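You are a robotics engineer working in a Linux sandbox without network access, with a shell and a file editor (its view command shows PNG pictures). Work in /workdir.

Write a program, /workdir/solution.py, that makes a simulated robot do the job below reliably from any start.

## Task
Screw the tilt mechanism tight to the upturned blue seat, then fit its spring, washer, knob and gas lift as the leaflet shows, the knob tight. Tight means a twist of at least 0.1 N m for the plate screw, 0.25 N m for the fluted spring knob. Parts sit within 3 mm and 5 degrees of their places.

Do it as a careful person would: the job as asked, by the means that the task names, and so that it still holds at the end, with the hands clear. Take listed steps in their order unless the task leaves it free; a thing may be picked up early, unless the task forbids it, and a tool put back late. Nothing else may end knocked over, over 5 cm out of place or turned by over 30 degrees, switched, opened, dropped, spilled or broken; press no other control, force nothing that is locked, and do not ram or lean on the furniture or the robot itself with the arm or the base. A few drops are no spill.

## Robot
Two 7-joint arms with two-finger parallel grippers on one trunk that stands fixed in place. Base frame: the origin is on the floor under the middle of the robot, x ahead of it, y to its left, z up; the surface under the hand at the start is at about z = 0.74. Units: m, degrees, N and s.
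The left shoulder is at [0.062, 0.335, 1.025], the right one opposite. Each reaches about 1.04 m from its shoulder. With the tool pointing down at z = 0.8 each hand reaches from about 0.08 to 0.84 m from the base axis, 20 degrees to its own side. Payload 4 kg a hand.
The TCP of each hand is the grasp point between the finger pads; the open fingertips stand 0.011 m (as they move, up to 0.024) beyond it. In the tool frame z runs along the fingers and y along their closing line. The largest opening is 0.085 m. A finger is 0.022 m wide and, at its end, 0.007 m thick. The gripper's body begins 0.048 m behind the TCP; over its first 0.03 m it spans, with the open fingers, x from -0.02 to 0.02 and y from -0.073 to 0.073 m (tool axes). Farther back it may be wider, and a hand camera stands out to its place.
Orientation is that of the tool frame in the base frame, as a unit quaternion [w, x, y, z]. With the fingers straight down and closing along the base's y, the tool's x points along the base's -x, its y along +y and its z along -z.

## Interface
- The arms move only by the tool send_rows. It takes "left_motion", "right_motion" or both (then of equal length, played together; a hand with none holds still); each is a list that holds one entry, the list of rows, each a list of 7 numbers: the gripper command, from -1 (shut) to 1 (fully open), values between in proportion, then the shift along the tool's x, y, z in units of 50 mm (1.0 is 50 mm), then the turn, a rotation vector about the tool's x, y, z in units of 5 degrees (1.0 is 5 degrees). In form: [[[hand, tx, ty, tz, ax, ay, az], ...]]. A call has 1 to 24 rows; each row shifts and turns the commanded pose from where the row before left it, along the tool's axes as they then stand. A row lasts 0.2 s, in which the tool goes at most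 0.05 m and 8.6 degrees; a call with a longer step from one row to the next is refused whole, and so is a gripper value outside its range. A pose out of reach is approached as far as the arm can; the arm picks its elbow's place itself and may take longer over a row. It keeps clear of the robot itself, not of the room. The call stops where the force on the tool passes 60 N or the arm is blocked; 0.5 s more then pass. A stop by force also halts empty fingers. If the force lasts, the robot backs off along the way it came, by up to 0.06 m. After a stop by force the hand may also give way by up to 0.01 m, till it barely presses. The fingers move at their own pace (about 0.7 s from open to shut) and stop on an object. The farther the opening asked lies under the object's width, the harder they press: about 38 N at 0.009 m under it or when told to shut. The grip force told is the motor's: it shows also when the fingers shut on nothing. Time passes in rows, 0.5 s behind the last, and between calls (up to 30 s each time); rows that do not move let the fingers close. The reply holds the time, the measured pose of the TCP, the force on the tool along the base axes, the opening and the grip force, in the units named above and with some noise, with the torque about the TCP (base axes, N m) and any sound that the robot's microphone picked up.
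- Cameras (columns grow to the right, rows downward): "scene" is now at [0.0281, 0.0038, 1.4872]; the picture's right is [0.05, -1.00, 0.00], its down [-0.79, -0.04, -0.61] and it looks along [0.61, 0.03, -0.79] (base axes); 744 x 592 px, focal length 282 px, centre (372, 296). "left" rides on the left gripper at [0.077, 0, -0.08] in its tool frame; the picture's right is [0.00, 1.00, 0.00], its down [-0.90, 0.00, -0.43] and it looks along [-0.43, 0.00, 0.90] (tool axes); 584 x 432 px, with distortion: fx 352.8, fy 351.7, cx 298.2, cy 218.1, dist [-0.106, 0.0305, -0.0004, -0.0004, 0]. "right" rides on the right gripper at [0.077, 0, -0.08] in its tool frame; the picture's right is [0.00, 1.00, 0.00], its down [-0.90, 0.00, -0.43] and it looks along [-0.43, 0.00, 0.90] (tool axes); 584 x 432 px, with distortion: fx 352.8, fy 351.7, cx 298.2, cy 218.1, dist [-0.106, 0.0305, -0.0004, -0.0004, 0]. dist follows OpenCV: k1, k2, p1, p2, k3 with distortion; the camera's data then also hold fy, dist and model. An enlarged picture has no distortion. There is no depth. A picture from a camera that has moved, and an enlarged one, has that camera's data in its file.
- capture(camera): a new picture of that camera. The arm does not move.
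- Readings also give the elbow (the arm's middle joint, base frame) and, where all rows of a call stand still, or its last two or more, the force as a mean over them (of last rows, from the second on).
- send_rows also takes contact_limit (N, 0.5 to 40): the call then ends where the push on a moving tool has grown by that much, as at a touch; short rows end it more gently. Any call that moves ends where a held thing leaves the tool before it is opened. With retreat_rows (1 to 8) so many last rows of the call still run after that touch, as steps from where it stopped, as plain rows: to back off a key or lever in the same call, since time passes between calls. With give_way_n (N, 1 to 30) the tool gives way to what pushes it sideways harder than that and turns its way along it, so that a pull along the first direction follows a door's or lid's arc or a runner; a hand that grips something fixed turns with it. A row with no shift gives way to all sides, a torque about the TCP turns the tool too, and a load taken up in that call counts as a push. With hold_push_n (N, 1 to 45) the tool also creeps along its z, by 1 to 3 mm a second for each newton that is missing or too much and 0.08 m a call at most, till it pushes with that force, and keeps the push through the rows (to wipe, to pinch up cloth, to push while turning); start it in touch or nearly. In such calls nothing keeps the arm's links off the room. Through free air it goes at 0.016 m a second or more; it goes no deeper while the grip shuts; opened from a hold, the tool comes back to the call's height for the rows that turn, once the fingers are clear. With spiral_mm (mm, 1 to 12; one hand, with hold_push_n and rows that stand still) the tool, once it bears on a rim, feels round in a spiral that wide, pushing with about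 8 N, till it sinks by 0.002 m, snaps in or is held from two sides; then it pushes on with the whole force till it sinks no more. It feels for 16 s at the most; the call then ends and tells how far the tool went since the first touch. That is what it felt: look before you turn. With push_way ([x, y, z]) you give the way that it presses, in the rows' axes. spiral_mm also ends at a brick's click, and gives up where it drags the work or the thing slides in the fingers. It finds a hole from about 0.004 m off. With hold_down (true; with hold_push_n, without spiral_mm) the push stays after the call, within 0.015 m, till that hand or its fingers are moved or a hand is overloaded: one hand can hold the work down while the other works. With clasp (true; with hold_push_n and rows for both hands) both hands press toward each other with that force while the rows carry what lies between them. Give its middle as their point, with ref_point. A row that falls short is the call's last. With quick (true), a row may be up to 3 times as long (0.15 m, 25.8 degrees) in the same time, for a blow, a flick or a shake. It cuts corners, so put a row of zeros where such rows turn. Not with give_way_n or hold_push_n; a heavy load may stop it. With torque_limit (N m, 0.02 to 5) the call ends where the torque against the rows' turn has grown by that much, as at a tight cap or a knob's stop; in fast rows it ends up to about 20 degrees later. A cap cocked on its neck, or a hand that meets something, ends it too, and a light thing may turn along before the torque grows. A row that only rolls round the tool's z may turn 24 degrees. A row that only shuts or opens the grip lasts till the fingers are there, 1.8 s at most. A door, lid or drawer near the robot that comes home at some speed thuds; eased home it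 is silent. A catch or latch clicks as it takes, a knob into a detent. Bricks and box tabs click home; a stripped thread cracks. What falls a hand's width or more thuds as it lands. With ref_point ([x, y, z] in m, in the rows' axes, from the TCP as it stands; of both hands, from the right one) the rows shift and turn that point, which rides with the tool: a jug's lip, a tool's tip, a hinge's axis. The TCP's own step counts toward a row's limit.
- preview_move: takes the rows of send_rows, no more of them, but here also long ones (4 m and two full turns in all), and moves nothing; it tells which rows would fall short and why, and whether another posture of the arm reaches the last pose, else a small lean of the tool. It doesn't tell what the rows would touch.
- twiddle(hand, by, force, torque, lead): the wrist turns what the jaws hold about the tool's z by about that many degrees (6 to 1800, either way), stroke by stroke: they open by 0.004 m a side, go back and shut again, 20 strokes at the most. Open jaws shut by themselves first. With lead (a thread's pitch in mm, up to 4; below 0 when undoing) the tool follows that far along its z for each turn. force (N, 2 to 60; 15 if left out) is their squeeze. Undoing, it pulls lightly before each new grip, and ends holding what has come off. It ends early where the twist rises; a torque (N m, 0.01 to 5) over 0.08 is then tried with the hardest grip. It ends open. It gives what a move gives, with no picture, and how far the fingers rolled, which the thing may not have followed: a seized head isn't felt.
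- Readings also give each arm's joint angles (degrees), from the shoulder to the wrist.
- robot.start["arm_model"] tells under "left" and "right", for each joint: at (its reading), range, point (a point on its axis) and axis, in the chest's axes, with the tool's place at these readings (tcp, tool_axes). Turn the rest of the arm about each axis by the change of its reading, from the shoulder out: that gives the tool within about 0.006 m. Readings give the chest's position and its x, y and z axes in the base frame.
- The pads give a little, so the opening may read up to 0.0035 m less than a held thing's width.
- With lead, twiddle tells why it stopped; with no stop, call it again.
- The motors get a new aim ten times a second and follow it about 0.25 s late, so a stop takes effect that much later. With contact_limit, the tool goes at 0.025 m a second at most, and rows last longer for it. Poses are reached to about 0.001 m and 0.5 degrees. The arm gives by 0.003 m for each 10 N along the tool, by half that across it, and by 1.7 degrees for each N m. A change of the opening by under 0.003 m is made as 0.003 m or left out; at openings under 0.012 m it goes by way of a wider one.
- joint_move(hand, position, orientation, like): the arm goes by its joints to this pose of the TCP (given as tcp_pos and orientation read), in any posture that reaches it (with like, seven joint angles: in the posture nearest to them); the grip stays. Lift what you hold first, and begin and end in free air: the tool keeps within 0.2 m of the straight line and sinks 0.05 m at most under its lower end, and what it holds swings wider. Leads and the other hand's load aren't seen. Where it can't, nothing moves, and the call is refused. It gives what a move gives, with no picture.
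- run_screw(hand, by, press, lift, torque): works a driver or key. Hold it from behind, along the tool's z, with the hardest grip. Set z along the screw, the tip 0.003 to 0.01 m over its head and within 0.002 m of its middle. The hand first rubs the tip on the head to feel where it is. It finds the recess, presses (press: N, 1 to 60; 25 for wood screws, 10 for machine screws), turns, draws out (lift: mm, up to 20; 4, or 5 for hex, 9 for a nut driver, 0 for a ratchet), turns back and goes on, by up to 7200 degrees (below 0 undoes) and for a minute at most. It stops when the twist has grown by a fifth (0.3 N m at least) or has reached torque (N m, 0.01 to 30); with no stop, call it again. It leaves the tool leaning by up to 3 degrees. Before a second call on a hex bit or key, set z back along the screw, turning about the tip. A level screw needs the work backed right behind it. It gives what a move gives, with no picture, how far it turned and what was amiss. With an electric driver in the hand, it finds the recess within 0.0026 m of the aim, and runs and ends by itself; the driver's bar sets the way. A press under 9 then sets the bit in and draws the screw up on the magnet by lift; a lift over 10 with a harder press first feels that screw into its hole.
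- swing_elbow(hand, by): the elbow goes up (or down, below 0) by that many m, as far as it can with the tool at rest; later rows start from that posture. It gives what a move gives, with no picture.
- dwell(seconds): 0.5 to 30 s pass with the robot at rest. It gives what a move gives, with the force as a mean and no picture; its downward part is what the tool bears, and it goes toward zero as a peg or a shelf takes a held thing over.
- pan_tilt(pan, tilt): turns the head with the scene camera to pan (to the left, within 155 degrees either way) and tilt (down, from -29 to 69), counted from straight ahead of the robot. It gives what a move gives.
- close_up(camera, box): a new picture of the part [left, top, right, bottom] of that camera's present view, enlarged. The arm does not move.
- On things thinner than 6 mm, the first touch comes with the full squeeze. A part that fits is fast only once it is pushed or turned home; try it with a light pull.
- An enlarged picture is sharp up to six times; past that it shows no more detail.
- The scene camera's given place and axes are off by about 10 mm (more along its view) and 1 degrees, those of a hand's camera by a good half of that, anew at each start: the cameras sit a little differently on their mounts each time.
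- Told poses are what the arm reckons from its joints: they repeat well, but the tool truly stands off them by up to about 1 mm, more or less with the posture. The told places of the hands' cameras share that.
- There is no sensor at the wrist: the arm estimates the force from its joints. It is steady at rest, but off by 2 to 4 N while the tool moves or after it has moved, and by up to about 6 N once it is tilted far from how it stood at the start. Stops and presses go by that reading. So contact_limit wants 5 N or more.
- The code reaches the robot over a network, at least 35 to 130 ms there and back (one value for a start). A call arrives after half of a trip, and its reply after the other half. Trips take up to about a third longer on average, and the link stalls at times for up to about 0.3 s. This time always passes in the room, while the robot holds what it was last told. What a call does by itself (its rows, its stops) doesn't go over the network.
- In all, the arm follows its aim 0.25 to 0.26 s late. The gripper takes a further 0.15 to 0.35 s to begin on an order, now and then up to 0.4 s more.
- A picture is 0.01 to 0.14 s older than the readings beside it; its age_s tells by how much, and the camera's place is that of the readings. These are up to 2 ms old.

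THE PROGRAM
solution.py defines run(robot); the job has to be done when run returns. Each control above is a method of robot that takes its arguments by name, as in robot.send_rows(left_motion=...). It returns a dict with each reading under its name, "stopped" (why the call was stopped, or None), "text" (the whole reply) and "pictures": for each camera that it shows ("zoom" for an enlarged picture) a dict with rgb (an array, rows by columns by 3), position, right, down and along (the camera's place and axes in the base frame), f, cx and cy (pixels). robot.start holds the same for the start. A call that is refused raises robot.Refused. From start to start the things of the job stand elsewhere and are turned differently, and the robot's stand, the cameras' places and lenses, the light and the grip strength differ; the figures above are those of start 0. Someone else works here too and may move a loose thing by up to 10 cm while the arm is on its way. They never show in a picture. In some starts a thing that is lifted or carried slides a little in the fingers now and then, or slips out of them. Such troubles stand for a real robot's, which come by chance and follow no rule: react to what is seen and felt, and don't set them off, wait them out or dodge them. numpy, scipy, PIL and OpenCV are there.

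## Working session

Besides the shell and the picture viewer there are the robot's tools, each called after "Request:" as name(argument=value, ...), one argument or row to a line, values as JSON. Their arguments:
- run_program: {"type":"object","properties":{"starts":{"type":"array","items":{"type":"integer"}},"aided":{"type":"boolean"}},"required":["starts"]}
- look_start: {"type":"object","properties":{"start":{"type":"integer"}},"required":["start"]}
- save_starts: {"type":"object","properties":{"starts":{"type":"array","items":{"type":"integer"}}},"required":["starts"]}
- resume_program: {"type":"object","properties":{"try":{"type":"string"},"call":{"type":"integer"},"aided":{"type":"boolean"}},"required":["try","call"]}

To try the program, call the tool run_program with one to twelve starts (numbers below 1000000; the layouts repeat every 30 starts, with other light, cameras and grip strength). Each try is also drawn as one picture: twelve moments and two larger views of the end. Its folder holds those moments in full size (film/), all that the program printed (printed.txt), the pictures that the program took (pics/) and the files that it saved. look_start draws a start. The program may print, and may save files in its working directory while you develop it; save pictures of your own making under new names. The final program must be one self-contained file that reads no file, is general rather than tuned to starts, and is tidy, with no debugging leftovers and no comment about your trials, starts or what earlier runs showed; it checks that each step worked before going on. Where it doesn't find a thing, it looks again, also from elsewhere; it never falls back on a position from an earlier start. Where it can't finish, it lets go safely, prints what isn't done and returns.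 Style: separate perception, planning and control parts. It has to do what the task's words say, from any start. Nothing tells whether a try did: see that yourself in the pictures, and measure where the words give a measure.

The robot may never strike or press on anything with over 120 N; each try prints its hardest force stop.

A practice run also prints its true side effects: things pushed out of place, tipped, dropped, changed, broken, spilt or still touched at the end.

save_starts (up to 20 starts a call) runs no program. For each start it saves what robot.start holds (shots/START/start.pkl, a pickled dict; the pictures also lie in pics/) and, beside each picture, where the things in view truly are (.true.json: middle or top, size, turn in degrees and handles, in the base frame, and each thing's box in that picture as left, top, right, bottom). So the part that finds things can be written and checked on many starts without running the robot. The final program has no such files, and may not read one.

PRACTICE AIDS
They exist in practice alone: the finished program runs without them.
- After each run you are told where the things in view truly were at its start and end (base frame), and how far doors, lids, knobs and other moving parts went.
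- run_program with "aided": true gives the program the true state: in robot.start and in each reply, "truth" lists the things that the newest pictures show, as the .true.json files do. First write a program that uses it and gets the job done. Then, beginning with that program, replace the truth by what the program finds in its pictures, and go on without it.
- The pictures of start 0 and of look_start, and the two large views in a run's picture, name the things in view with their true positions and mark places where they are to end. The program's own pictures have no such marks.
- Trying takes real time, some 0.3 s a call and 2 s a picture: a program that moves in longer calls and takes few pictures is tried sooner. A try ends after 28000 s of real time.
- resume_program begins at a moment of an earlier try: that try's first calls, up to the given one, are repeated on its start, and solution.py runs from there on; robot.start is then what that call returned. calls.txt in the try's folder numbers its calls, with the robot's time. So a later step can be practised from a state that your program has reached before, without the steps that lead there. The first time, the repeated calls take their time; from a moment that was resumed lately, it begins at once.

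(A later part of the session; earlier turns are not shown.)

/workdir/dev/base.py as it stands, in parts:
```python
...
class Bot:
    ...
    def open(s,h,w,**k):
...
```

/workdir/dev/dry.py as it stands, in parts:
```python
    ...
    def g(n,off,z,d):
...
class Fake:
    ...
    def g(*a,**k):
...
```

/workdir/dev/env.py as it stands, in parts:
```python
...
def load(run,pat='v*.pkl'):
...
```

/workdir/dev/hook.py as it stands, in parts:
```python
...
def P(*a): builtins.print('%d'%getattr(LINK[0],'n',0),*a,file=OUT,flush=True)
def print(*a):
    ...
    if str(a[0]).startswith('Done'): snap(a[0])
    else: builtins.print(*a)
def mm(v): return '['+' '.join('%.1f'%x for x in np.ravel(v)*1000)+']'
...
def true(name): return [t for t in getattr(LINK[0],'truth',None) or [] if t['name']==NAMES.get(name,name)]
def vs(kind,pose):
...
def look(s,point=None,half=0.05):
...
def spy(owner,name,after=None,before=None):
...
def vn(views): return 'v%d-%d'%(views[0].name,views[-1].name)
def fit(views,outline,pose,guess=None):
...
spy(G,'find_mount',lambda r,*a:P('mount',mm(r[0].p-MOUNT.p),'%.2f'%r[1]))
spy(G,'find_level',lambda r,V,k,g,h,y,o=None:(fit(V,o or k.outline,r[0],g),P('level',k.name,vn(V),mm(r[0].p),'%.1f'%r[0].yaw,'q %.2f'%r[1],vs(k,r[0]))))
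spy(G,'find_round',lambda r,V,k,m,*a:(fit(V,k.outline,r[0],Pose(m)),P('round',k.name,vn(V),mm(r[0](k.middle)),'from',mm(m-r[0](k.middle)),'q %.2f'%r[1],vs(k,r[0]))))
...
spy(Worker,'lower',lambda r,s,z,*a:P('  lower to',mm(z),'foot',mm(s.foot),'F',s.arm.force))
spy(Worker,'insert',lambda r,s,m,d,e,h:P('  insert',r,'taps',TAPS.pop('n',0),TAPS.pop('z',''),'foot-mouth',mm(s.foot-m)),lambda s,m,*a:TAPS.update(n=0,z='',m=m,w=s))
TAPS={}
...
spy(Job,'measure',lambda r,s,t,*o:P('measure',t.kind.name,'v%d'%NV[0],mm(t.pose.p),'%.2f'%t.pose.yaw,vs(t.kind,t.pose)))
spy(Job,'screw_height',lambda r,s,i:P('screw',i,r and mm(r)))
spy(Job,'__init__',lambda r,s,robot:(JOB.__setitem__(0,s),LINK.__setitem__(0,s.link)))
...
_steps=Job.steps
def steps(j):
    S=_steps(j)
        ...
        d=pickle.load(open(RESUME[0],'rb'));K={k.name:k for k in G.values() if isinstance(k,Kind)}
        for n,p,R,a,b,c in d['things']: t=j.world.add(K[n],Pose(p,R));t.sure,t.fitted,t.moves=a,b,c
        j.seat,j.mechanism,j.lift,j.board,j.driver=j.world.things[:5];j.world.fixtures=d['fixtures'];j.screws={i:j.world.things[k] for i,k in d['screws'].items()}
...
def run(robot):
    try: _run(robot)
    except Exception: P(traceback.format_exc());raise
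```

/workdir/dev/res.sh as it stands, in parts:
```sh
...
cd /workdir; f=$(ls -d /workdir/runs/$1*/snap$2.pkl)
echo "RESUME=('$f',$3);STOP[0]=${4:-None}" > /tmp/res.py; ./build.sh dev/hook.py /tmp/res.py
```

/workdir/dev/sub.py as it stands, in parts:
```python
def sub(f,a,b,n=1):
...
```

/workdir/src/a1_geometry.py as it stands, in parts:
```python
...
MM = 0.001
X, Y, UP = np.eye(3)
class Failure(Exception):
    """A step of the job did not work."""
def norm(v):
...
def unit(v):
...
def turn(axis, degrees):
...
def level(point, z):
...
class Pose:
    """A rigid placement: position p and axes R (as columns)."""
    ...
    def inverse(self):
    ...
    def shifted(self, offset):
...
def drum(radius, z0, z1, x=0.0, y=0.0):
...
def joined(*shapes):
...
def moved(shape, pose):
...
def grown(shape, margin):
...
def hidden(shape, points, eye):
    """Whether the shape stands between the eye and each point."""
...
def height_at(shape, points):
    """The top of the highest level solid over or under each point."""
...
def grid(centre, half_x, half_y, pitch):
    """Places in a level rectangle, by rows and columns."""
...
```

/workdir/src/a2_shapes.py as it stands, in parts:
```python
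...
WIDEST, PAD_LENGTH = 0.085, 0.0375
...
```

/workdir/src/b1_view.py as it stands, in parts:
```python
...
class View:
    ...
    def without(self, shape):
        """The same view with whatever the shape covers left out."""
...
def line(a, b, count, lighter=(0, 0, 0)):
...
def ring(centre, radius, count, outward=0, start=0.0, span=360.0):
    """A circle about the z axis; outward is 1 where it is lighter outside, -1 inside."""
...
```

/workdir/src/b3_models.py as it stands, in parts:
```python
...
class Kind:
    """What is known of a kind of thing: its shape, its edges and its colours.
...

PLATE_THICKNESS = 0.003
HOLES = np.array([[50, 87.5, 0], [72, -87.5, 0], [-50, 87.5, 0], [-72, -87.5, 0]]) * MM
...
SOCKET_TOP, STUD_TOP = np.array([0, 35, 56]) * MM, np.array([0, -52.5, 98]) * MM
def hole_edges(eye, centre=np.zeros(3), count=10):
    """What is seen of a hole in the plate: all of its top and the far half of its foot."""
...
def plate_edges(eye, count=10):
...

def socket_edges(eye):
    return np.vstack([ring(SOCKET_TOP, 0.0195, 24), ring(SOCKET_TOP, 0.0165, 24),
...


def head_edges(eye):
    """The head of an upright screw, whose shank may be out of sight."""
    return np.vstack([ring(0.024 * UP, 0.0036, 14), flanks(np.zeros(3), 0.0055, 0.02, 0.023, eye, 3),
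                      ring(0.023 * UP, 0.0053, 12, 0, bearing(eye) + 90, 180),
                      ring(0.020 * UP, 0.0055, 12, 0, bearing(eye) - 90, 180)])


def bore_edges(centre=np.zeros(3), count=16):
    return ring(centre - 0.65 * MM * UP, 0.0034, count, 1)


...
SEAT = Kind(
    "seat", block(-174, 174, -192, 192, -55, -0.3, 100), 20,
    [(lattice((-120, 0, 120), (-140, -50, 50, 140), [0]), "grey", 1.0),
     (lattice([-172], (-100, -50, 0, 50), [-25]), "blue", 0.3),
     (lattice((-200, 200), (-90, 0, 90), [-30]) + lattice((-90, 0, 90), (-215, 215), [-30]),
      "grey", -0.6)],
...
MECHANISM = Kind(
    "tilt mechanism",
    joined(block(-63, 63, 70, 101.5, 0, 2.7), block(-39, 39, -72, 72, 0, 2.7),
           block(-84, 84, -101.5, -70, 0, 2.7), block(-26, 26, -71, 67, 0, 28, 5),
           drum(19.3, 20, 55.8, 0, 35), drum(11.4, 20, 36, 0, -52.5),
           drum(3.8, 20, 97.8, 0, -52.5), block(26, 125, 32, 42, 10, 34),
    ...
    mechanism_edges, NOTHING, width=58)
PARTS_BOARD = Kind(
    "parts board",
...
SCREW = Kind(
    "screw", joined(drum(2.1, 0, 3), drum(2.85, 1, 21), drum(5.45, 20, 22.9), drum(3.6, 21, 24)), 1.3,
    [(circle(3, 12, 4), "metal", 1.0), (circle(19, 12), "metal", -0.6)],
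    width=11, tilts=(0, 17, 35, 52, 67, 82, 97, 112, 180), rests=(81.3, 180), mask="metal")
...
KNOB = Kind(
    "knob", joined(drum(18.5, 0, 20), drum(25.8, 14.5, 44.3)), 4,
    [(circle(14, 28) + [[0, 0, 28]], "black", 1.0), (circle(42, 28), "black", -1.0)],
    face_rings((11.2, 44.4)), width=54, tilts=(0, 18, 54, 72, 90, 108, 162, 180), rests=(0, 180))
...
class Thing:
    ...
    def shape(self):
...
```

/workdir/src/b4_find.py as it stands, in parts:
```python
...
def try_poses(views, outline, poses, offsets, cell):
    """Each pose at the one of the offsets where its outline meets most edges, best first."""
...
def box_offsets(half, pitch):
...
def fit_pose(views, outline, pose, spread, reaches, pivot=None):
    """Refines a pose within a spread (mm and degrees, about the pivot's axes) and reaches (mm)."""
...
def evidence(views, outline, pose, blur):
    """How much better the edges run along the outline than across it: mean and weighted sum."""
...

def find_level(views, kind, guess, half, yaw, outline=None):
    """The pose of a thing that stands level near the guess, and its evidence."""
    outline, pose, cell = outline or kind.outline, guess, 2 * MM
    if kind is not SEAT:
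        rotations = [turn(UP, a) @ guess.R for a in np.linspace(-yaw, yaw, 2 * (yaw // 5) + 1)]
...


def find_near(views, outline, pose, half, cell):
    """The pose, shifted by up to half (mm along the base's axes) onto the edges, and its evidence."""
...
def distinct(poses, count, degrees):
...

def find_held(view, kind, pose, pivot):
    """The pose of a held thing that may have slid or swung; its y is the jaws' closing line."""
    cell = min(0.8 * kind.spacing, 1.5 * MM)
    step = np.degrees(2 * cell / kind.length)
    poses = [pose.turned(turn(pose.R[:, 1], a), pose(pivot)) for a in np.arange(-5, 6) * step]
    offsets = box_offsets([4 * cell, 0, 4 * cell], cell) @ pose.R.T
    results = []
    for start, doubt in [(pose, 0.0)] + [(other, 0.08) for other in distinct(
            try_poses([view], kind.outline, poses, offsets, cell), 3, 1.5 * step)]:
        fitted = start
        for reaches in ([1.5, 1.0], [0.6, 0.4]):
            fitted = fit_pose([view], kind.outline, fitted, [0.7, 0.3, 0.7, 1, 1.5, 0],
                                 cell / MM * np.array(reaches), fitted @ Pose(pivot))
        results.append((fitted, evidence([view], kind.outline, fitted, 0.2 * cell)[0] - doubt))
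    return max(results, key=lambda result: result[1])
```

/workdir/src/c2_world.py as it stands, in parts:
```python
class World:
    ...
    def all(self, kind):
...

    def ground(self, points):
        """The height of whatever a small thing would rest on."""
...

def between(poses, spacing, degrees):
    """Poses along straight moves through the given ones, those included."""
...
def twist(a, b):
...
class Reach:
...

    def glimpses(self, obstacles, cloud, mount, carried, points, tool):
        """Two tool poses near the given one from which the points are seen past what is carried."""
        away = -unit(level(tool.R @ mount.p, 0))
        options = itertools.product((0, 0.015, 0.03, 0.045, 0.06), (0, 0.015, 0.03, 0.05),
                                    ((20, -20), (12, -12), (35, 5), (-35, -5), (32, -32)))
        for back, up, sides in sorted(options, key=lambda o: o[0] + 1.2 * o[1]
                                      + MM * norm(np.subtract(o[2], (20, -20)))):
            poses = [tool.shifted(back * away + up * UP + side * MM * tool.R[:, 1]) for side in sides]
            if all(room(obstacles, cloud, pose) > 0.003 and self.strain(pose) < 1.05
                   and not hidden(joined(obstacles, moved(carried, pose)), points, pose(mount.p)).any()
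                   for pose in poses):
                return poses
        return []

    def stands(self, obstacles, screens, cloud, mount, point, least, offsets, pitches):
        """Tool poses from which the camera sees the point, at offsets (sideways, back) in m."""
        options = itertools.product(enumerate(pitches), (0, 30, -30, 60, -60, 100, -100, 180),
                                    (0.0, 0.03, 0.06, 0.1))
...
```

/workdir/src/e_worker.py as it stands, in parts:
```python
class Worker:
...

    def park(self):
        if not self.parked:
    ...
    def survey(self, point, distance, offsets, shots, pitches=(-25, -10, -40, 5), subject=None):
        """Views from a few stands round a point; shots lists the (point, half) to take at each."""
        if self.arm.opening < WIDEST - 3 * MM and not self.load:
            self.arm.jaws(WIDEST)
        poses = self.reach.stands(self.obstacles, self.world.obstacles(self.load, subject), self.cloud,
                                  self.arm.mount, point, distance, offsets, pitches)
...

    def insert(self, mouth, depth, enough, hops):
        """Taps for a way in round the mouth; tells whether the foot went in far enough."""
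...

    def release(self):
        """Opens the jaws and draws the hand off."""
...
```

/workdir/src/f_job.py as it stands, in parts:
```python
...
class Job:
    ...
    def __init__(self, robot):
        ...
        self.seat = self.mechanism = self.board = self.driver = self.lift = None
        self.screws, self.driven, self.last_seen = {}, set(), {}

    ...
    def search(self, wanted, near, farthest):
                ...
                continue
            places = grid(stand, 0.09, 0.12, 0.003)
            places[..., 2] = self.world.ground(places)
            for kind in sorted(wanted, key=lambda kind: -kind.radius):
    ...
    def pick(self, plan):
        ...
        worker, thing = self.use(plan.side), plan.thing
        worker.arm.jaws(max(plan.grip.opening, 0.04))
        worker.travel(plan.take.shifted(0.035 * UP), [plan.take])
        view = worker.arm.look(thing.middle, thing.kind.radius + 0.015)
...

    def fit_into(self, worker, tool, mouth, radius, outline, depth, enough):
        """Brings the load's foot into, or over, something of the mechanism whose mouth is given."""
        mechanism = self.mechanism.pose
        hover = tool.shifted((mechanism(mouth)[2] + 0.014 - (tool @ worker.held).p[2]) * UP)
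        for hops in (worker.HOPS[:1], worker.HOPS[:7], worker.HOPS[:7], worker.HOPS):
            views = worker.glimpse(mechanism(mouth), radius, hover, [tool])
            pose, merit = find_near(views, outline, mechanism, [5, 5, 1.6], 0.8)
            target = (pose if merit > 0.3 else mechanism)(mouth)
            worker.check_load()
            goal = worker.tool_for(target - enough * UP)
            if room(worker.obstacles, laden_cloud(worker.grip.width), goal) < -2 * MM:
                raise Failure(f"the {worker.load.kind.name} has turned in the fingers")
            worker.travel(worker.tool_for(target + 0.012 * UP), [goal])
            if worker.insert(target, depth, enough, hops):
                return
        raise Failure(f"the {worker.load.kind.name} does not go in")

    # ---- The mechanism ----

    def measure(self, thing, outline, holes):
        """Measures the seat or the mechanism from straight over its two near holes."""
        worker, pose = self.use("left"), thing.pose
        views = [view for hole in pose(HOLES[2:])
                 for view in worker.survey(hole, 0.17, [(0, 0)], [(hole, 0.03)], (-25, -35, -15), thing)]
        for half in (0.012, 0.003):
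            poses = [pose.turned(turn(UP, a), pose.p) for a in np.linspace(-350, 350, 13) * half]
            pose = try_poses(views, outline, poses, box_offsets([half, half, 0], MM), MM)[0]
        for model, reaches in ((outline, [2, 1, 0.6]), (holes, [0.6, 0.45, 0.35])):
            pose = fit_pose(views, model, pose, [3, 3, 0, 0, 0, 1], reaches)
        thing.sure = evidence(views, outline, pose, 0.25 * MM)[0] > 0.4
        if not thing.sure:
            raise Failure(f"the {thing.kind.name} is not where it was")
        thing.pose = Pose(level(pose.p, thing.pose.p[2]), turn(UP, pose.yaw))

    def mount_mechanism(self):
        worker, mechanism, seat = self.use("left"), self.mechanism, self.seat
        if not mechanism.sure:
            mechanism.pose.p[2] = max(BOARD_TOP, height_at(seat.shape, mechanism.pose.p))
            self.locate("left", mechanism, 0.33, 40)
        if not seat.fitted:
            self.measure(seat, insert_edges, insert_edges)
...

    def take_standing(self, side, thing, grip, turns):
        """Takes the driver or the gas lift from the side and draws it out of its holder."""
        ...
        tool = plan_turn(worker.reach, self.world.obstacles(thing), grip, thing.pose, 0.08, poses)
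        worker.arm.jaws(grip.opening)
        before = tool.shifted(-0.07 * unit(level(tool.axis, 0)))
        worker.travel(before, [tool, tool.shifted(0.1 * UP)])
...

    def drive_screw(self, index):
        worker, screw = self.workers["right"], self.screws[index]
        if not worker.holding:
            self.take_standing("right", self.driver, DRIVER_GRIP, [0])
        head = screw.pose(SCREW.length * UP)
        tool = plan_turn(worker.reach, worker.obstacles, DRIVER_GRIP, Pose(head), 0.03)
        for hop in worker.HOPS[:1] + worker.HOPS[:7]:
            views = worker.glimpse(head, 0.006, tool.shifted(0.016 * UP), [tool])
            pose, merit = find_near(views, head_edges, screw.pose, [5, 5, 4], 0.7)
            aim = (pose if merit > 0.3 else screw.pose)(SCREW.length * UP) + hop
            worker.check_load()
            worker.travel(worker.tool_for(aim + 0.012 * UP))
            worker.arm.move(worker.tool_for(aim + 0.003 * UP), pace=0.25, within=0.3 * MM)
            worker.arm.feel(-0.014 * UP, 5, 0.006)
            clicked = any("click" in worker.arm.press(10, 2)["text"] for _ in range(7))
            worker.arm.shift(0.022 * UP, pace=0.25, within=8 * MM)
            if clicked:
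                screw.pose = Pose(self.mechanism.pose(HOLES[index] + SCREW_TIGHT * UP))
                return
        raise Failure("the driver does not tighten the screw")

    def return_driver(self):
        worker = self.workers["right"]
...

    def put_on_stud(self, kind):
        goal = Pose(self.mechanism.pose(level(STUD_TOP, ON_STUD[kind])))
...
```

```bash
cd /workdir && cat > /tmp/ed.py <<'E'
exec(open('/workdir/dev/sub.py').read())
between('src/b3_models.py','def head_edges','def bore_edges','''def head_edges(eye):
    """The bright top of an upright screw, seen steeply."""
    return ring(0.0228 * UP, 0.0054, 32, -1)


''')
sub('src/b3_models.py','''def socket_edges''','''def corner_edges(eye, hole):
    """A hole and the plate's edges near it."""
    plate = plate_edges(eye, 0)
    return np.vstack([hole_edges(eye, hole), plate[norm(plate[:, :3] - hole) < 0.026]])


def socket_edges''')
# find_held: sideways tilts too
between('src/b4_find.py','def find_held',None,'''def find_held(view, kind, pose, pivot):
    """The pose of a held thing that may have slid or swung; its y is the jaws' closing line."""
    cell = min(0.8 * kind.spacing, 1.5 * MM)
    step = np.degrees(2 * cell / kind.length)
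    poses = [pose.turned(turn(pose.R[:, 1], a * step) @ turn(pose.R[:, 0], b * step), pose(pivot))
             for a in range(-5, 6) for b in (range(-2, 3) if kind is SCREW else [0])]
    offsets = box_offsets([4 * cell, 0, 4 * cell], cell) @ pose.R.T
    others = distinct(try_poses([view], kind.outline, poses, offsets, cell), 4, 0.9 * step)
    results = []
    for fitted, doubt in [(pose, 0.0)] + [(other, 0.08) for other in others]:
        for reaches in ([1.5, 1.0], [0.6, 0.4]):
            fitted = fit_pose([view], kind.outline, fitted, [0.7, 0.3, 0.7, 1, 1.5, 0],
                              cell / MM * np.array(reaches), fitted @ Pose(pivot))
        results.append((fitted, evidence([view], kind.outline, fitted, 0.2 * cell)[0] - doubt))
    return max(results, key=lambda result: result[1])
''')
# glimpses: field of view
between('src/c2_world.py','    def glimpses','    def stands','''    def glimpses(self, obstacles, cloud, mount, carried, points, tool):
        """Two tool poses near the given one from which the points are seen past what is carried."""
        away = -unit(level(tool.R @ mount.p, 0))
        options = itertools.product((0, 0.015, 0.03, 0.045, 0.06, -0.02, -0.04, -0.06),
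                                    (0, 0.015, 0.03, 0.05),
                                    ((20, -20), (12, -12), (35, 5), (-35, -5), (32, -32)))
        for back, up, sides in sorted(options, key=lambda o: abs(o[0]) + 1.2 * o[1]
                                      + MM * norm(np.subtract(o[2], (20, -20)))):
            poses = [tool.shifted(back * away + up * UP + side * MM * tool.R[:, 1]) for side in sides]
            if all(in_sight(pose @ mount, points) and self.strain(pose) < 1
                   and room(obstacles, cloud, pose) > 0.003
                   and not hidden(joined(obstacles, moved(carried, pose)), points, pose(mount.p)).any()
                   for pose in poses):
                return poses
        return []

''')
sub('src/c2_world.py','''def between(''','''def in_sight(camera, points):
    """Whether the points lie well within a hand camera's picture."""
    local = camera.inverse()(points)
    return (np.abs(local[:, :2]) < local[:, 2:] * [0.68, 0.5]).all()


def between(''')
sub('src/c2_world.py','''    def ground(self''','''    def shift_work(self, change):
        """Moves the seat and all that is fitted to it."""
        for thing in self.things:
            if thing.fitted:
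                thing.pose = change @ thing.pose

    def ground(self''')
# worker
sub('src/e_worker.py','''    def park(self):''','''    def spread(self, opening):
        """Sets the empty jaws, rising first where they lack the room for it."""
        pose, before = self.arm.pose, self.arm.opening
        if abs(opening - before) < 3 * MM:
            return
        clouds = [laden_cloud(width) for width in np.linspace(before, opening, 5)[1:]]
        for rise in np.arange(0, 0.3, 0.02) if opening > before else [0]:
            if all(room(self.obstacles, cloud, pose.shifted(rise * UP)) > 0.012 for cloud in clouds):
                break
        if rise:
            self.travel(pose.shifted(rise * UP))
        self.arm.jaws(opening)

    def park(self):''')
sub('src/e_worker.py','''        if self.arm.opening < WIDEST - 3 * MM and not self.load:
            self.arm.jaws(WIDEST)
''','''        if not self.load:
            self.spread(WIDEST)
''')
between('src/e_worker.py','    def insert(','    def release','''    def insert(self, mouth, depth, enough, hops, speed=0.008):
        """Taps for a way in round the mouth; tells whether the foot went in far enough."""
        clear = mouth[2] + 2.5 * MM
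        for hop in hops:
            if self.foot[2] < clear - MM:
                self.arm.shift((clear - self.foot[2]) * UP, pace=0.2)
            self.arm.move(self.tool_for(level(mouth + hop, clear)), pace=0.25, within=0.6 * MM)
            self.arm.feel((mouth[2] - 0.008 - self.foot[2]) * UP, 5.0, 0.004)
            if self.foot[2] > mouth[2] + 1.2 * MM:
                self.arm.feel((mouth[2] - 0.008 - self.foot[2]) * UP, 5.0, 0.004)
            if self.foot[2] < mouth[2] - 0.005 and self.lower(mouth[2] - depth, speed) < mouth[2] - enough:
                return True
            clear = np.clip(self.foot[2] + 2.0 * MM, clear, mouth[2] + 0.006)
        self.arm.shift((mouth[2] + 0.012 - self.foot[2]) * UP, pace=0.2)
        return False

    def drive(self, head):
        """Presses the driver's bit into a screw's head; tells whether the clutch has clicked."""
        arm = self.arm
        self.travel(self.tool_for(head + 0.012 * UP))
        arm.move(self.tool_for(head + 0.003 * UP), pace=0.25, within=0.5 * MM)
        arm.feel(-0.007 * UP, 5, 0.006)
        heights, clicked = [self.foot[2]], False
        while not clicked and (len(heights) < 4 or heights[-4] - heights[-1] > 0.6 * MM):
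            clicked = "click" in arm.press(10, 2)["text"]
            heights.append(self.foot[2])
        eased = arm.pose.turned(turn(UP, 4), self.foot).shifted(0.006 * UP)
        arm.send(arm.rows([eased], 0.2))
        arm.shift(0.02 * UP, pace=0.2, within=0.012)
        return clicked

''')
f='src/f_job.py'
sub(f,'''        worker.arm.jaws(max(plan.grip.opening, 0.04))
''','''        worker.spread(max(plan.grip.opening, 0.04))
''')
sub(f,'''        worker.arm.jaws(grip.opening)
        before =''','''        worker.spread(grip.opening)
        before =''')
sub(f,'self.screws, self.driven, self.last_seen = {}, set(), {}','self.screws, self.last_seen = {}, {}')
between(f,'    def fit_into','    def take_standing','''    def fit_into(self, worker, tool, mouth, radius, outline, depth, enough):
        """Brings the load's foot into, or over, something of the mechanism whose mouth is given."""
        tool = self.mechanism.pose.inverse() @ tool
        for hops in (worker.HOPS[:1], worker.HOPS[:7], worker.HOPS[:7], worker.HOPS):
            self.track()
            self.use(worker.arm.side)
            mechanism = self.mechanism.pose
            hover = (mechanism @ tool).shifted((mouth[2] + 0.014 - (tool @ worker.held).p[2]) * UP)
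            views = worker.glimpse(mechanism(mouth), radius, hover, [mechanism @ tool])
            pose, merit = find_near(views, outline, mechanism, [8, 8, 1.6], 0.8)
            if merit > 0.3:
                self.note_shift(pose.p - mechanism.p)
            elif len(hops) == 1:
                self.mechanism.sure = False
                continue
            target = (pose if merit > 0.3 else mechanism)(mouth)
            worker.check_load()
            goal = worker.tool_for(target - enough * UP)
            if room(worker.obstacles, laden_cloud(worker.grip.width), goal) < -2 * MM:
                raise Failure(f"the {worker.load.kind.name} has turned in the fingers")
            worker.travel(worker.tool_for(target + 0.012 * UP), [goal])
            if worker.insert(target, depth, enough, hops):
                return
        raise Failure(f"the {worker.load.kind.name} does not go in")

    # ---- The mechanism ----

    def over_holes(self, thing):
        """Views from straight over the two near holes of the seat or the mechanism."""
        worker = self.use("left")
        return [view.without(joined(*(grown(screw.shape, 4 * MM) for screw in self.screws.values())))
                for hole in thing.pose(HOLES[2:])
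                for view in worker.survey(hole, 0.17, [(0, 0)], [(hole, 0.03)], (-25, -35, -15), thing)]

    def measure(self, thing, *outlines):
        """Measures the seat or the mechanism closely; returns the views."""
        views = self.over_holes(thing)
        pose, merit = find_flat(views, thing.pose, *outlines)
        thing.sure = merit > 0.4
        if not thing.sure:
            raise Failure(f"the {thing.kind.name} is not where it was")
        thing.pose = pose
        return views

    def note_shift(self, offset):
        """Takes note that some part of the work was seen off its place."""
        if norm(offset[:2]) > 2.2 * MM:
            self.world.shift_work(Pose(level(offset, 0)))
            self.mechanism.sure = False

    def track(self):
        """Measures the work anew if it may have slid."""
        mechanism = self.mechanism
        if not mechanism.sure:
            pose, merit = find_flat(self.over_holes(mechanism), mechanism.pose, plate_edges)
            if merit < 0.35:
                views = self.workers["left"].survey(mechanism.middle, 0.33, [(0.05, 0.02), (-0.05, 0.02)],
                                                    [()], subject=mechanism)
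                pose, merit = find_level(views, MECHANISM, mechanism.pose, 0.11, 15, by_colour=False)
            if merit < 0.35:
                raise Failure("the seat is not where it was")
            self.world.shift_work(pose @ mechanism.pose.inverse())
            mechanism.sure = True

    def mount_mechanism(self):
        worker, mechanism, seat = self.use("left"), self.mechanism, self.seat
        if not mechanism.sure:
            mechanism.pose.p[2] = max(BOARD_TOP, height_at(seat.shape, mechanism.pose.p))
            self.locate("left", mechanism, 0.33, 40)
        if not seat.fitted:
            self.measure(seat, insert_edges)
        for tolerance in (0.6, 0.6, 0.7, 0.8, 0.9, 1.0):
            views = self.measure(mechanism, plate_edges, all_hole_edges)
            if norm((mechanism.pose(HOLES) - seat.pose(HOLES))[:, :2]).max() < tolerance * MM:
                mechanism.fitted = True
                return
            grip = min(MECHANISM_GRIPS, key=lambda g: g.cost + worker.reach.strain(seat.pose @ g.tool))
            take, leave = mechanism.pose @ grip.tool, seat.pose @ grip.tool
            worker.travel(take.shifted(0.09 * UP), [take, leave.shifted(0.03 * UP), leave])
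            pose, merit = find_near([worker.arm.look()], MECHANISM.outline, mechanism.pose, [4, 4, 0], 1.2)
            if merit < 0.3:
                mechanism.sure = False
                raise Failure("the tilt mechanism is not where it was")
            worker.take(mechanism, grip, take)
            worker.held = worker.arm.pose.inverse() @ mechanism.pose
            seat.fitted = True
            worker.arm.shift(0.012 * UP, pace=0.15, within=5 * MM)
            worker.set_down(seat.pose @ worker.held.inverse())
            mechanism.pose = Pose(level(mechanism.pose.p, SEAT_TOP), turn(UP, mechanism.pose.yaw))
        raise Failure("the mechanism's holes do not meet the seat's")

    # ---- The screws ----

    def screw_height(self, views, index):
        """How high the tip of the screw in a hole is, in the mechanism's frame; None if unseen."""
        foot = Pose(self.mechanism.pose(HOLES[index] + SCREW_LOOSE * UP))
        pose, merit = find_near(views, head_edges, foot, [8, 8, 9], 0.9)
        if merit < 0.45:
            return None
        self.note_shift(pose.p - foot.p)
        self.screws[index].pose = pose
        return pose.p[2] - self.mechanism.pose.p[2]

    def place_screw(self, index):
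        self.track()
        hole = HOLES[index]
        worker, plan = self.fetch(SCREW, Pose(self.mechanism.pose(hole - 0.004 * UP)), 0.022)
        self.fit_into(worker, plan.leave, hole + PLATE_THICKNESS * UP, 0.005,
                      lambda eye: corner_edges(eye, hole), 0.0085, 0.0055)
        worker.release()
        head, self.screws[index] = self.mechanism.pose(hole + 0.012 * UP), plan.thing
        views = self.nearest(head).survey(head, 0.15, [(0.035, 0), (-0.035, 0)], [(head, 0.025)],
                                          subject=plan.thing)
        height = self.screw_height(views, index)
        if height is None or height > SCREW_LOOSE + 0.008:
            del self.screws[index]
            raise Failure("the screw does not stand in its hole")
        plan.thing.fitted = True

''')
between(f,'    def drive_screw','    def return_driver','''    def drive_screw(self, index):
        clicked = False
        for hop in [0 * UP] * 3 + Worker.HOPS[1:7]:
            self.track()
            worker = self.use("right")
            if not worker.holding:
                self.take_standing("right", self.driver, DRIVER_GRIP, [0])
            head = self.screws[index].pose(SCREW.length * UP)
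            tool = plan_turn(worker.reach, worker.obstacles, DRIVER_GRIP, Pose(head), 0.03)
            views = worker.glimpse(head, 0.008, tool.shifted(0.016 * UP), [tool])
            height = self.screw_height(views, index)
            if height is None:
                self.mechanism.sure = False
            elif clicked and height < SCREW_TIGHT + 1.8 * MM:
                return
            else:
                worker.check_load()
                clicked = worker.drive(self.screws[index].pose(SCREW.length * UP) + 0.7 * hop)
        raise Failure("the driver does not tighten the screw")

''')
between(f,'    def put_on_stud','    def steps','''    def inspect(self, thing, foot):
        """Looks whether a part on the mechanism has its foot near a point; returns the offset."""
        kind, goal = thing.kind, Pose(self.mechanism.pose(foot))
        middle = goal(kind.middle)
        views = self.nearest(middle).survey(middle, 0.15 + 1.5 * kind.radius, [(0.05, 0), (-0.05, 0)],
                                            [(middle, kind.radius + 0.02)], (15, 30, 0, 40), thing)
        pose, merit = find_near(views, kind.outline, goal, [7, 7, 12], 1.2)
        if merit < 0.3:
            raise Failure(f"the {kind.name} is not in its place")
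        thing.pose = pose
        return pose.p - goal.p

    def put_on_stud(self, kind):
        self.track()
        foot = level(STUD_TOP, ON_STUD[kind])
        depth = STUD_TOP[2] - foot[2]
        worker, plan = self.fetch(kind, Pose(self.mechanism.pose(foot)), depth + 0.014)
        self.fit_into(worker, plan.leave, STUD_TOP, 0.004, stud_edges, depth + 0.004, depth - 0.005)
        worker.release()
        if self.inspect(plan.thing, foot)[2] > 0.004:
            raise Failure(f"the {kind.name} has not gone down the stud")
        plan.thing.fitted = True

    def tighten_knob(self):
        self.track()
        knob = self.world.all(KNOB)[0]
        for _ in range(4):
            side, grip, stroke = plan_stroke(self.reaches, self.world.obstacles(knob), knob.pose.p)
            travel = knob.pose.p[2] - self.mechanism.pose.p[2] - KNOB_TIGHT
            firm = self.use(side).wind(grip, stroke, max(travel, 0))
            if self.inspect(knob, level(STUD_TOP, KNOB_TIGHT))[2] < 2.5 * MM and firm:
                return
        raise Failure("the knob does not come tight")

    def fit_lift(self):
        self.track()
        worker = self.take_standing("left", self.lift, LIFT_GRIP, range(-45, 46, 15))
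        foot = level(SOCKET_TOP, LIFT_HOME)
        tool = plan_turn(worker.reach, worker.obstacles, LIFT_GRIP, Pose(self.mechanism.pose(foot)), 0.05)
        self.fit_into(worker, tool, SOCKET_TOP, 0.016, socket_edges, 0.033, 0.022)
        worker.arm.press(25, 2)
        worker.release()
        if self.inspect(self.lift, foot)[2] > 0.004:
            raise Failure("the gas lift has not gone home")
        self.lift.fitted = True

''')
sub('src/e_worker.py','    def release(self):','''    def wind(self, grip, stroke, travel):
        """Turns the knob stroke by stroke, following it down; tells whether it came to a firm stop."""
        arm, turned, stops = self.arm, 0.0, 0
        self.spread(grip.opening)
        self.travel(stroke[0].shifted(0.04 * UP), stroke)
        self.grip = grip
        while stops < 2 and turned < (travel / KNOB_PITCH + 2) * 360:
            poses = [tool.shifted(-min(turned / 360 * KNOB_PITCH, travel) * UP) for tool in stroke]
            arm.move(poses[0], pace=0.4, within=MM)
            if abs(arm.jaws(grip.width - 0.006) - grip.width) > 0.006:
                break
            stopped = arm.send(arm.rows(poses[1:], 0.15 if stops else 0.7), torque_limit=0.5)["stopped"]
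            gained = -twist(poses[0], arm.pose) % 360 if stopped else 30 * (len(poses) - 1)
            turned += gained
            stops = (stops + 1 if gained < 25 else 1) if stopped else 0
            arm.jaws(grip.opening)
            arm.move(*poses[int(gained // 30)::-1], pace=1.0)
        self.release()
        return stops == 2

    def release(self):''')
sub('src/b3_models.py','PLATE_THICKNESS = 0.003','PLATE_THICKNESS, KNOB_PITCH = 0.003, 0.00125')
sub('src/b4_find.py','def find_level(views, kind, guess, half, yaw, outline=None):','def find_level(views, kind, guess, half, yaw, outline=None, by_colour=True):')
sub('src/b4_find.py','    if kind is not SEAT:','    if by_colour and kind is not SEAT:')
sub('src/b4_find.py','def find_near(','''def find_flat(views, guess, outline, finer=None):
    """The exact pose of the seat or the plate from close views, and its evidence."""
    pose = guess
    for half in (0.012, 0.003):
        poses = [pose.turned(turn(UP, a), pose.p) for a in np.linspace(-350, 350, 13) * half]
        pose = try_poses(views, outline, poses, box_offsets([half, half, 0], MM), MM)[0]
    for model, reaches in ((outline, [2, 1, 0.6]), (finer or outline, [0.6, 0.45, 0.35])):
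        pose = fit_pose(views, model, pose, [3, 3, 0, 0, 0, 1], reaches)
    return (Pose(level(pose.p, guess.p[2]), turn(UP, pose.yaw)),
            evidence(views, outline, pose, 0.25 * MM)[0])


def find_near(''')
sub(f,'''            places = grid(stand, 0.09, 0.12, 0.003)
''','''            views = [view.without(self.world.screens()) for view in views]
            places = grid(stand, 0.09, 0.12, 0.003)
''')
sub('src/c2_world.py','''    def shift_work''','''    def screens(self):
        """What is known and might be mistaken for a small part."""
        parts = [moved(DECOYS, thing.pose) for thing in self.all(MECHANISM)]
        parts += [thing.shape for thing in self.things if thing.kind not in (SEAT, MECHANISM, PARTS_BOARD)]
        return grown(joined(*parts), 1.5 * MM)

    def shift_work''')
sub('src/b3_models.py','''PARTS_BOARD = Kind(''','''DECOYS = joined(MECHANISM.shape[[4, 5, 6]], *(drum(4, 0, 3, *hole[:2] / MM) for hole in HOLES))
PARTS_BOARD = Kind(''')
# hook
h='dev/hook.py'
sub(h,"lambda r,V,k,g,h,y,o=None:","lambda r,V,k,g,h,y,o=None,**kw:")
sub(h,"spy(Job,'screw_height',lambda r,s,i:P('screw',i,r and mm(r)))","""spy(Job,'screw_height',lambda r,s,V,i:P('screw',i,r and mm(r)))
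spy(G,'find_flat',lambda r,V,g,o,f=None:(fit(V,o,r[0],g),P(' flat',vn(V),mm(r[0].p-g.p),'%.2f'%(r[0].yaw-g.yaw),'q %.2f'%r[1])))
spy(Job,'inspect',lambda r,s,t,f:P('inspect',t.kind.name,mm(r),vs(t.kind,t.pose)))
spy(Worker,'drive',lambda r,s,h:P('  drive',r,'seat',[(t['centre'],t['yaw']) for t in true('seat')]))
spy(Worker,'wind',lambda r,s,*a:P('  wind',r))""")
sub(h,"lambda r,s,m,d,e,h:","lambda r,s,m,d,e,h,*a:")
sub(h,"    else: builtins.print(*a)","""    else:
        builtins.print(*a);MIS[0]+=1
        if MIS[0]>=MIS[1]: JOB[0].stand_clear=lambda:None;raise SystemExit_()
class SystemExit_(Exception): pass
MIS=[0,7]""")
sub(h,"    except Exception: P(","    except SystemExit_: pass\n    except Exception: P(")
sub(h,"t.sure,t.fitted,t.moves=a,b,c","t.sure,t.fitted,t.moves=a,b or (n=='tilt mechanism' and RESUME[1]>1),c")
E
python3 /tmp/ed.py && ./build.sh && cat dev/dry_stubs.py && sed -n 1,123p dev/dry.py | cut -c1-230
```

```text
2313 solution.py
Arm.calibrate=lambda s:True
def _round(V,k,m,*a):
    t=nearest_true(k,m);return Pose(t.pose.p,t.pose.R),0.8*(norm(t.middle-m)<.02)
def _likely(V,k,places,rot,count=1,apart=3):
    c=places.mean((0,1));h=np.ptp(places.reshape(-1,3),axis=0)/2
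    return [(Pose(t.middle-k.middle,t.pose.R) if k in LOOSE_PARTS and 0 else Pose(t.middle-k.middle) if k in LOOSE_PARTS else Pose(t.pose.p,t.pose.R),0.9) for t in TRUE if t.kind is k and (k not in LOOSE_PARTS or (np.abs(t.middle-c)[:2]<=h[:2]).all())]
def _near(V,o,p,*a):
    if o is head_edges:
        t=nearest_true(SCREW,p.p);return t.pose,0.7*(norm(t.pose.p-p.p)<.01)
    return p,0.7
stub('find_level',lambda V,k,g,*a:(nearest_true(k,g.p).pose.shifted(0),0.8));stub('find_round',_round);stub('likely_poses',_likely)
stub('find_near',_near);stub('find_held',lambda v,k,p,pv:(p,0.6))
if not REAL:
    G['try_poses']=lambda V,o,P,*a:[nearest_true(SEAT if o is insert_edges else MECHANISM,P[0].p).pose.shifted(0)]
    G['fit_pose']=lambda V,o,p,*a:p;G['evidence']=lambda *a:(0.8,9)
else:
    def _measure(s,t,*a):
        p=t.pose
        try: _m(s,t,*a)
        except Failure: pass
        t.pose=nearest_true(t.kind,p.p).pose.shifted(0);t.sure=True
    _m=Job.measure;Job.measure=_measure
_tr=Worker.travel
def _travel(s,goal,then=()):
    try: return _tr(s,goal,then)
    except Failure as e:
        if VERB:
            f=sys._getframe(1);builtins.print('   travel failed in',f.f_code.co_name,f.f_back.f_code.co_name,e,'from',s.arm.pose.p,s.arm.pose.axis,np.degrees(s.arm.posture).round(),'to',goal.p,goal.axis,'strain',[round(s.reach.strain(p),2) for p in [s.arm.pose,goal,*then]][:6],'room',round(room(s.obstacles,s.cloud,s.arm.pose),4),round(room(s.obstacles,s.cloud,goal),4))
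        if '-x' in sys.argv: sys.exit()
        raise
Worker.travel=_travel
# kinematic dry run: usage dry.py start [-v]
import os;os.environ['OMP_NUM_THREADS']=os.environ['OPENBLAS_NUM_THREADS']='1'
import pickle,sys,glob,json,time,traceback,builtins
for _f in sorted(glob.glob('/workdir/src/[a-z]*.py')): exec(compile(open(_f).read(),_f,'exec'))
cv2.setNumThreads(1);np.set_printoptions(precision=3,suppress=True,linewidth=170)
S=int(sys.argv[1]);VERB='-v' in sys.argv;REAL='-r' in sys.argv
ST=pickle.load(open(f'/workdir/shots/{S}/start.pkl','rb'))
def layout(s):
    f=f'/workdir/dev/lay_{s}.pkl'
    if os.path.exists(f): return pickle.load(open(f,'rb'))
    T={}
    if os.path.exists(f'/workdir/runs/022_start{s}'): T=pickle.load(open(f'/workdir/runs/022_start{s}/truth.pkl','rb'))
    else:
        J=json.load(open(f'/workdir/shots/{s}/pics/000_scene.true.json'));J=J if isinstance(J,list) else J['things']
        for t in J: T.setdefault(t['name'],[]).append(t)
    seat=np.array(T['blue task seat'][0]['centre'])
    def g(n,off,z,d):
        if n not in T: return Pose(level(seat+[*d,0],z))
        t=T[n][0];R=turn(UP,wrap(t['yaw']+90));return Pose(level(np.array(t['centre'])+R@np.array(off),z),R)
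    L=[(SEAT,g('blue task seat',[0,0,0],.795,0)),(MECHANISM,g('small tilt mechanism',[-.04,0,0],.749,(-.08,.333))),(GAS_LIFT,g('short gas lift',[0,0,0],.749,(.105,.28))),(PARTS_BOARD,g('knob board',[0,0,0],.749,(-.07,-.325))),(DRI
    w=World()
    for k,p in L: w.add(k,p)
    K={k.name:k for k in(SCREW,SPRING,WASHER,KNOB)}
    if os.path.exists(f'/workdir/dev/cache_{s}.pkl'): L+=[(K[n],Pose(p,R)) for n,p,R in pickle.load(open(f'/workdir/dev/cache_{s}.pkl','rb'))]
    else:
        rng=np.random.default_rng(s)
        for kind,name in((KNOB,'fluted spring knob'),(SPRING,'tilt spring'),(WASHER,'spring washer'),(SCREW,'plate screw')):
            for t in T.get(name,[]):
                P=[leaning(kind,np.array(t['centre']),turn(UP,a)@turn(Y,t['tilt'])@UP) for a in rng.uniform(0,360,60)]
                d=np.array([distance(w.obstacles(),p(kind.skin)).min() for p in P])
                p=P[int(np.argmax(np.minimum(d,-0.0005)))];L.append((kind,p));w.add(kind,p)
    L=[(k.name,p.p,p.R) for k,p in L];pickle.dump(L,open(f,'wb'));return L
KINDS={k.name:k for k in list(globals().values()) if isinstance(k,Kind)}
TRUE=[Thing(KINDS[n],Pose(p,R)) for n,p,R in layout(S)]
def nearest_true(kind,p): return min([t for t in TRUE if t.kind is kind],key=lambda t:norm(t.middle-p))
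class Fake:
    class Refused(Exception): pass
    def __init__(s):
        s.start={k:v for k,v in ST.items()};s.t=0;s.n=0;s.pics=0;s.jm=0
        ch=Pose(ST['chest position'],np.array(ST['chest axes']).T)
        s.K={h:Kinematics(ST['arm_model'][h],ch) for h in('left','right')};s.q={h:np.radians(ST[h+'_joint angles'])[None] for h in s.K}
        s.op={h:0.085 for h in s.K};s.hold={h:None for h in s.K};s.torque=0;s.strokes=0
        s.pose={h:Pose(*[x[0] for x in s.K[h].forward(s.q[h])[:2]]) for h in s.K}
    def reply(s,stopped=None,text=''):
        s.n+=1;o=dict(ST,stopped=stopped,text=text,time_s=s.t)
        for h,p in s.pose.items():
            o.update({h+'_tcp_pos':p.p.tolist(),h+'_orientation':np.roll(Rotation.from_matrix(p.R).as_quat(),1).tolist(),h+'_opening':s.op[h],h+'_joint angles':np.degrees(s.q[h][0]).tolist(),h+'_wrist_torque':[0,0,s.torque],h+'_co
        return o
    def steps(s,k):
        h='left' if 'left_motion' in k else 'right';rows=k[h+'_motion'][0];assert 0<len(rows)<=24
        return h,rows,[Pose(np.array(r[1:4])*.05,spin(np.radians(np.array(r[4:])*5))) for r in rows]
    def follow(s,h,q,P):
        K=s.K[h]
        for pose in list(between(P,.03,6))[1:]:
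            for it in range(25):
                near=np.minimum(q-K.low,K.high-q)[0];q,e=K.step(q,pose.p,pose.R[None],freedom=np.where(near<.05,.02,1)*(JOINT_FREEDOM if it<3 else 1));q=np.clip(q,K.low,K.high)
                if e[0]<3e-4: break
            if e[0]>3e-3: return q,False
        return q,True
    def preview_move(s,**k):
        h,rows,st=s.steps(k);P=[s.pose[h]];s.n+=1
        for x in st: P.append(P[-1]@x)
        return dict(text='ok' if s.follow(h,s.q[h],P)[1] else 'would fall short')
    def send_rows(s,**k):
        h,rows,st=s.steps(k);s.t+=0.5;stopped=None
        for r,x in zip(rows,st):
            assert norm(x.p)<=0.0501 and np.degrees(norm(rotvec(x.R)))<=8.6 or norm(x.p)<1e-4,('row too long',r)
            s.t+=0.2;want=(r[0]+1)/2*.085;H=s.hold[h]
            if H and want>H[2]+.001:
                if H[0].kind is KNOB and H[0].pose.p[2]>.86: s.torque=0
                s.hold[h]=H=None
            if not H and want<s.op[h]-.002:
                t=min(TRUE[1:3]+TRUE[4:],key=lambda t:distance(t.shape,s.pose[h](np.array([[a,0,b] for a in(-.008,0,.008) for b in(0,.01,.018)]))).min())
                loc=s.pose[h].inverse()(t.pose(skin(t.kind.shape,.002 if t.kind.radius<.05 else .005)));pr=pad_rear(max(want,t.kind.width))
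                loc=loc[(np.abs(loc[:,0])<.011)&(loc[:,2]>pr)&(loc[:,2]<pr+PAD_LENGTH)&(np.abs(loc[:,1])<s.op[h]/2+.001)]
                if len(loc):
                    wd=0.058 if t.kind is MECHANISM else np.ptp(loc[:,1])
                    if wd>want: s.hold[h]=H=(t,s.pose[h].inverse()@t.pose,wd)
                    if t.kind is KNOB and t.pose.p[2]>.86: s.strokes+=1;s.torque=1.0*(s.strokes>3)
            s.op[h]=H[2] if H else want
            new=s.pose[h]@x;q,c=s.follow(h,s.q[h],[s.pose[h],new])
            if not c: builtins.print('  !! short',h,new.p,np.degrees(q));break
            if H and 'contact_limit' in k and new.p[2]<s.pose[h].p[2]:
                t=H[0];p=new@H[1];w=World();w.things=[u for u in TRUE if u is not t];m=TRUE[1].pose;rest=None
                low=p(t.kind.skin);low=low[low[:,2].argmin()]
                rest={MECHANISM:height_at(TRUE[0].shape,p.p)+.0003,DRIVER:.746 if p.p[1]<-.14 else .80,GAS_LIFT:.823}.get(t.kind)
                if rest is None: rest=.795+ON_STUD[t.kind] if t.kind in ON_STUD and norm((p.p-m(STUD_TOP))[:2])<.004 else .783 if t.kind is SCREW and norm((m(HOLES)-p.p)[:,:2]).min()<.003 else w.ground(low)
                if low[2]<rest: new=new.shifted((rest-low[2])*UP);stopped='touch'
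            s.q[h],s.pose[h]=q,new
            if H: H[0].pose=new@H[1]
            if stopped: break
        return s.reply(stopped,'heard: click' if 'hold_push_n' in k else '')
    def joint_move(s,hand,position,orientation,like):
        s.q[hand]=np.radians(like)[None];s.pose[hand]=Pose(position,Rotation.from_quat(np.roll(orientation,-1)).as_matrix());s.t+=5;s.jm+=1
        if s.hold[hand]: s.hold[hand][0].pose=s.pose[hand]@s.hold[hand][1]
        return s.reply()
    def dwell(s,seconds): s.t+=seconds;return s.reply()
    def pic(s,camera):
        if camera=='scene': return ST['pictures']['scene']
        c=s.pose[camera]@MOUNT
        return dict(rgb=NOISE,position=c.p,right=c.R[:,0],down=c.R[:,1],along=c.R[:,2],f=352.*NOISE.shape[1]/584,cx=NOISE.shape[1]/2,cy=NOISE.shape[0]/2)
    def capture(s,camera): s.pics+=1;return dict(s.reply(),pictures={camera:s.pic(camera)})
    def close_up(s,camera,box): s.pics+=1;s.n+=1;return dict(pictures={'zoom':s.pic(camera)},text='')
NOISE=np.random.default_rng(0).integers(60,90,(432,584,3) if REAL else (22,30,3)).astype(np.uint8)
G=globals();robot=Fake()
def stub(name,f):
    real=G[name]
    def g(*a,**k):
        if REAL: real(*a,**k)
        return f(*a,**k)
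    G[name]=g
exec(open('/workdir/dev/dry_stubs.py').read())
def print(*a):
    if VERB or not str(a[0]).startswith('Done'): builtins.print(S,*a,'[t=%d n=%d cpu=%d]'%(robot.t,robot.n,time.process_time()),flush=True)
_pf=plan_fitting
def plan_fitting(*a):
    r=_pf(*a)
    if VERB: print('  plan',r[0].side,r[0].thing.kind.name,round(r[0].thing.pose.tilt),r[1],round(r[0].cost,1),'w',round(r[0].grip.width*1000))
    return r
if '-p' in sys.argv:
    import cProfile,pstats;cProfile.run('run(robot)','/tmp/prof');pstats.Stats('/tmp/prof').sort_stats('cumtime').print_stats(32)
else: run(robot)
print('END pics',robot.pics,'joint moves',robot.jm)
```

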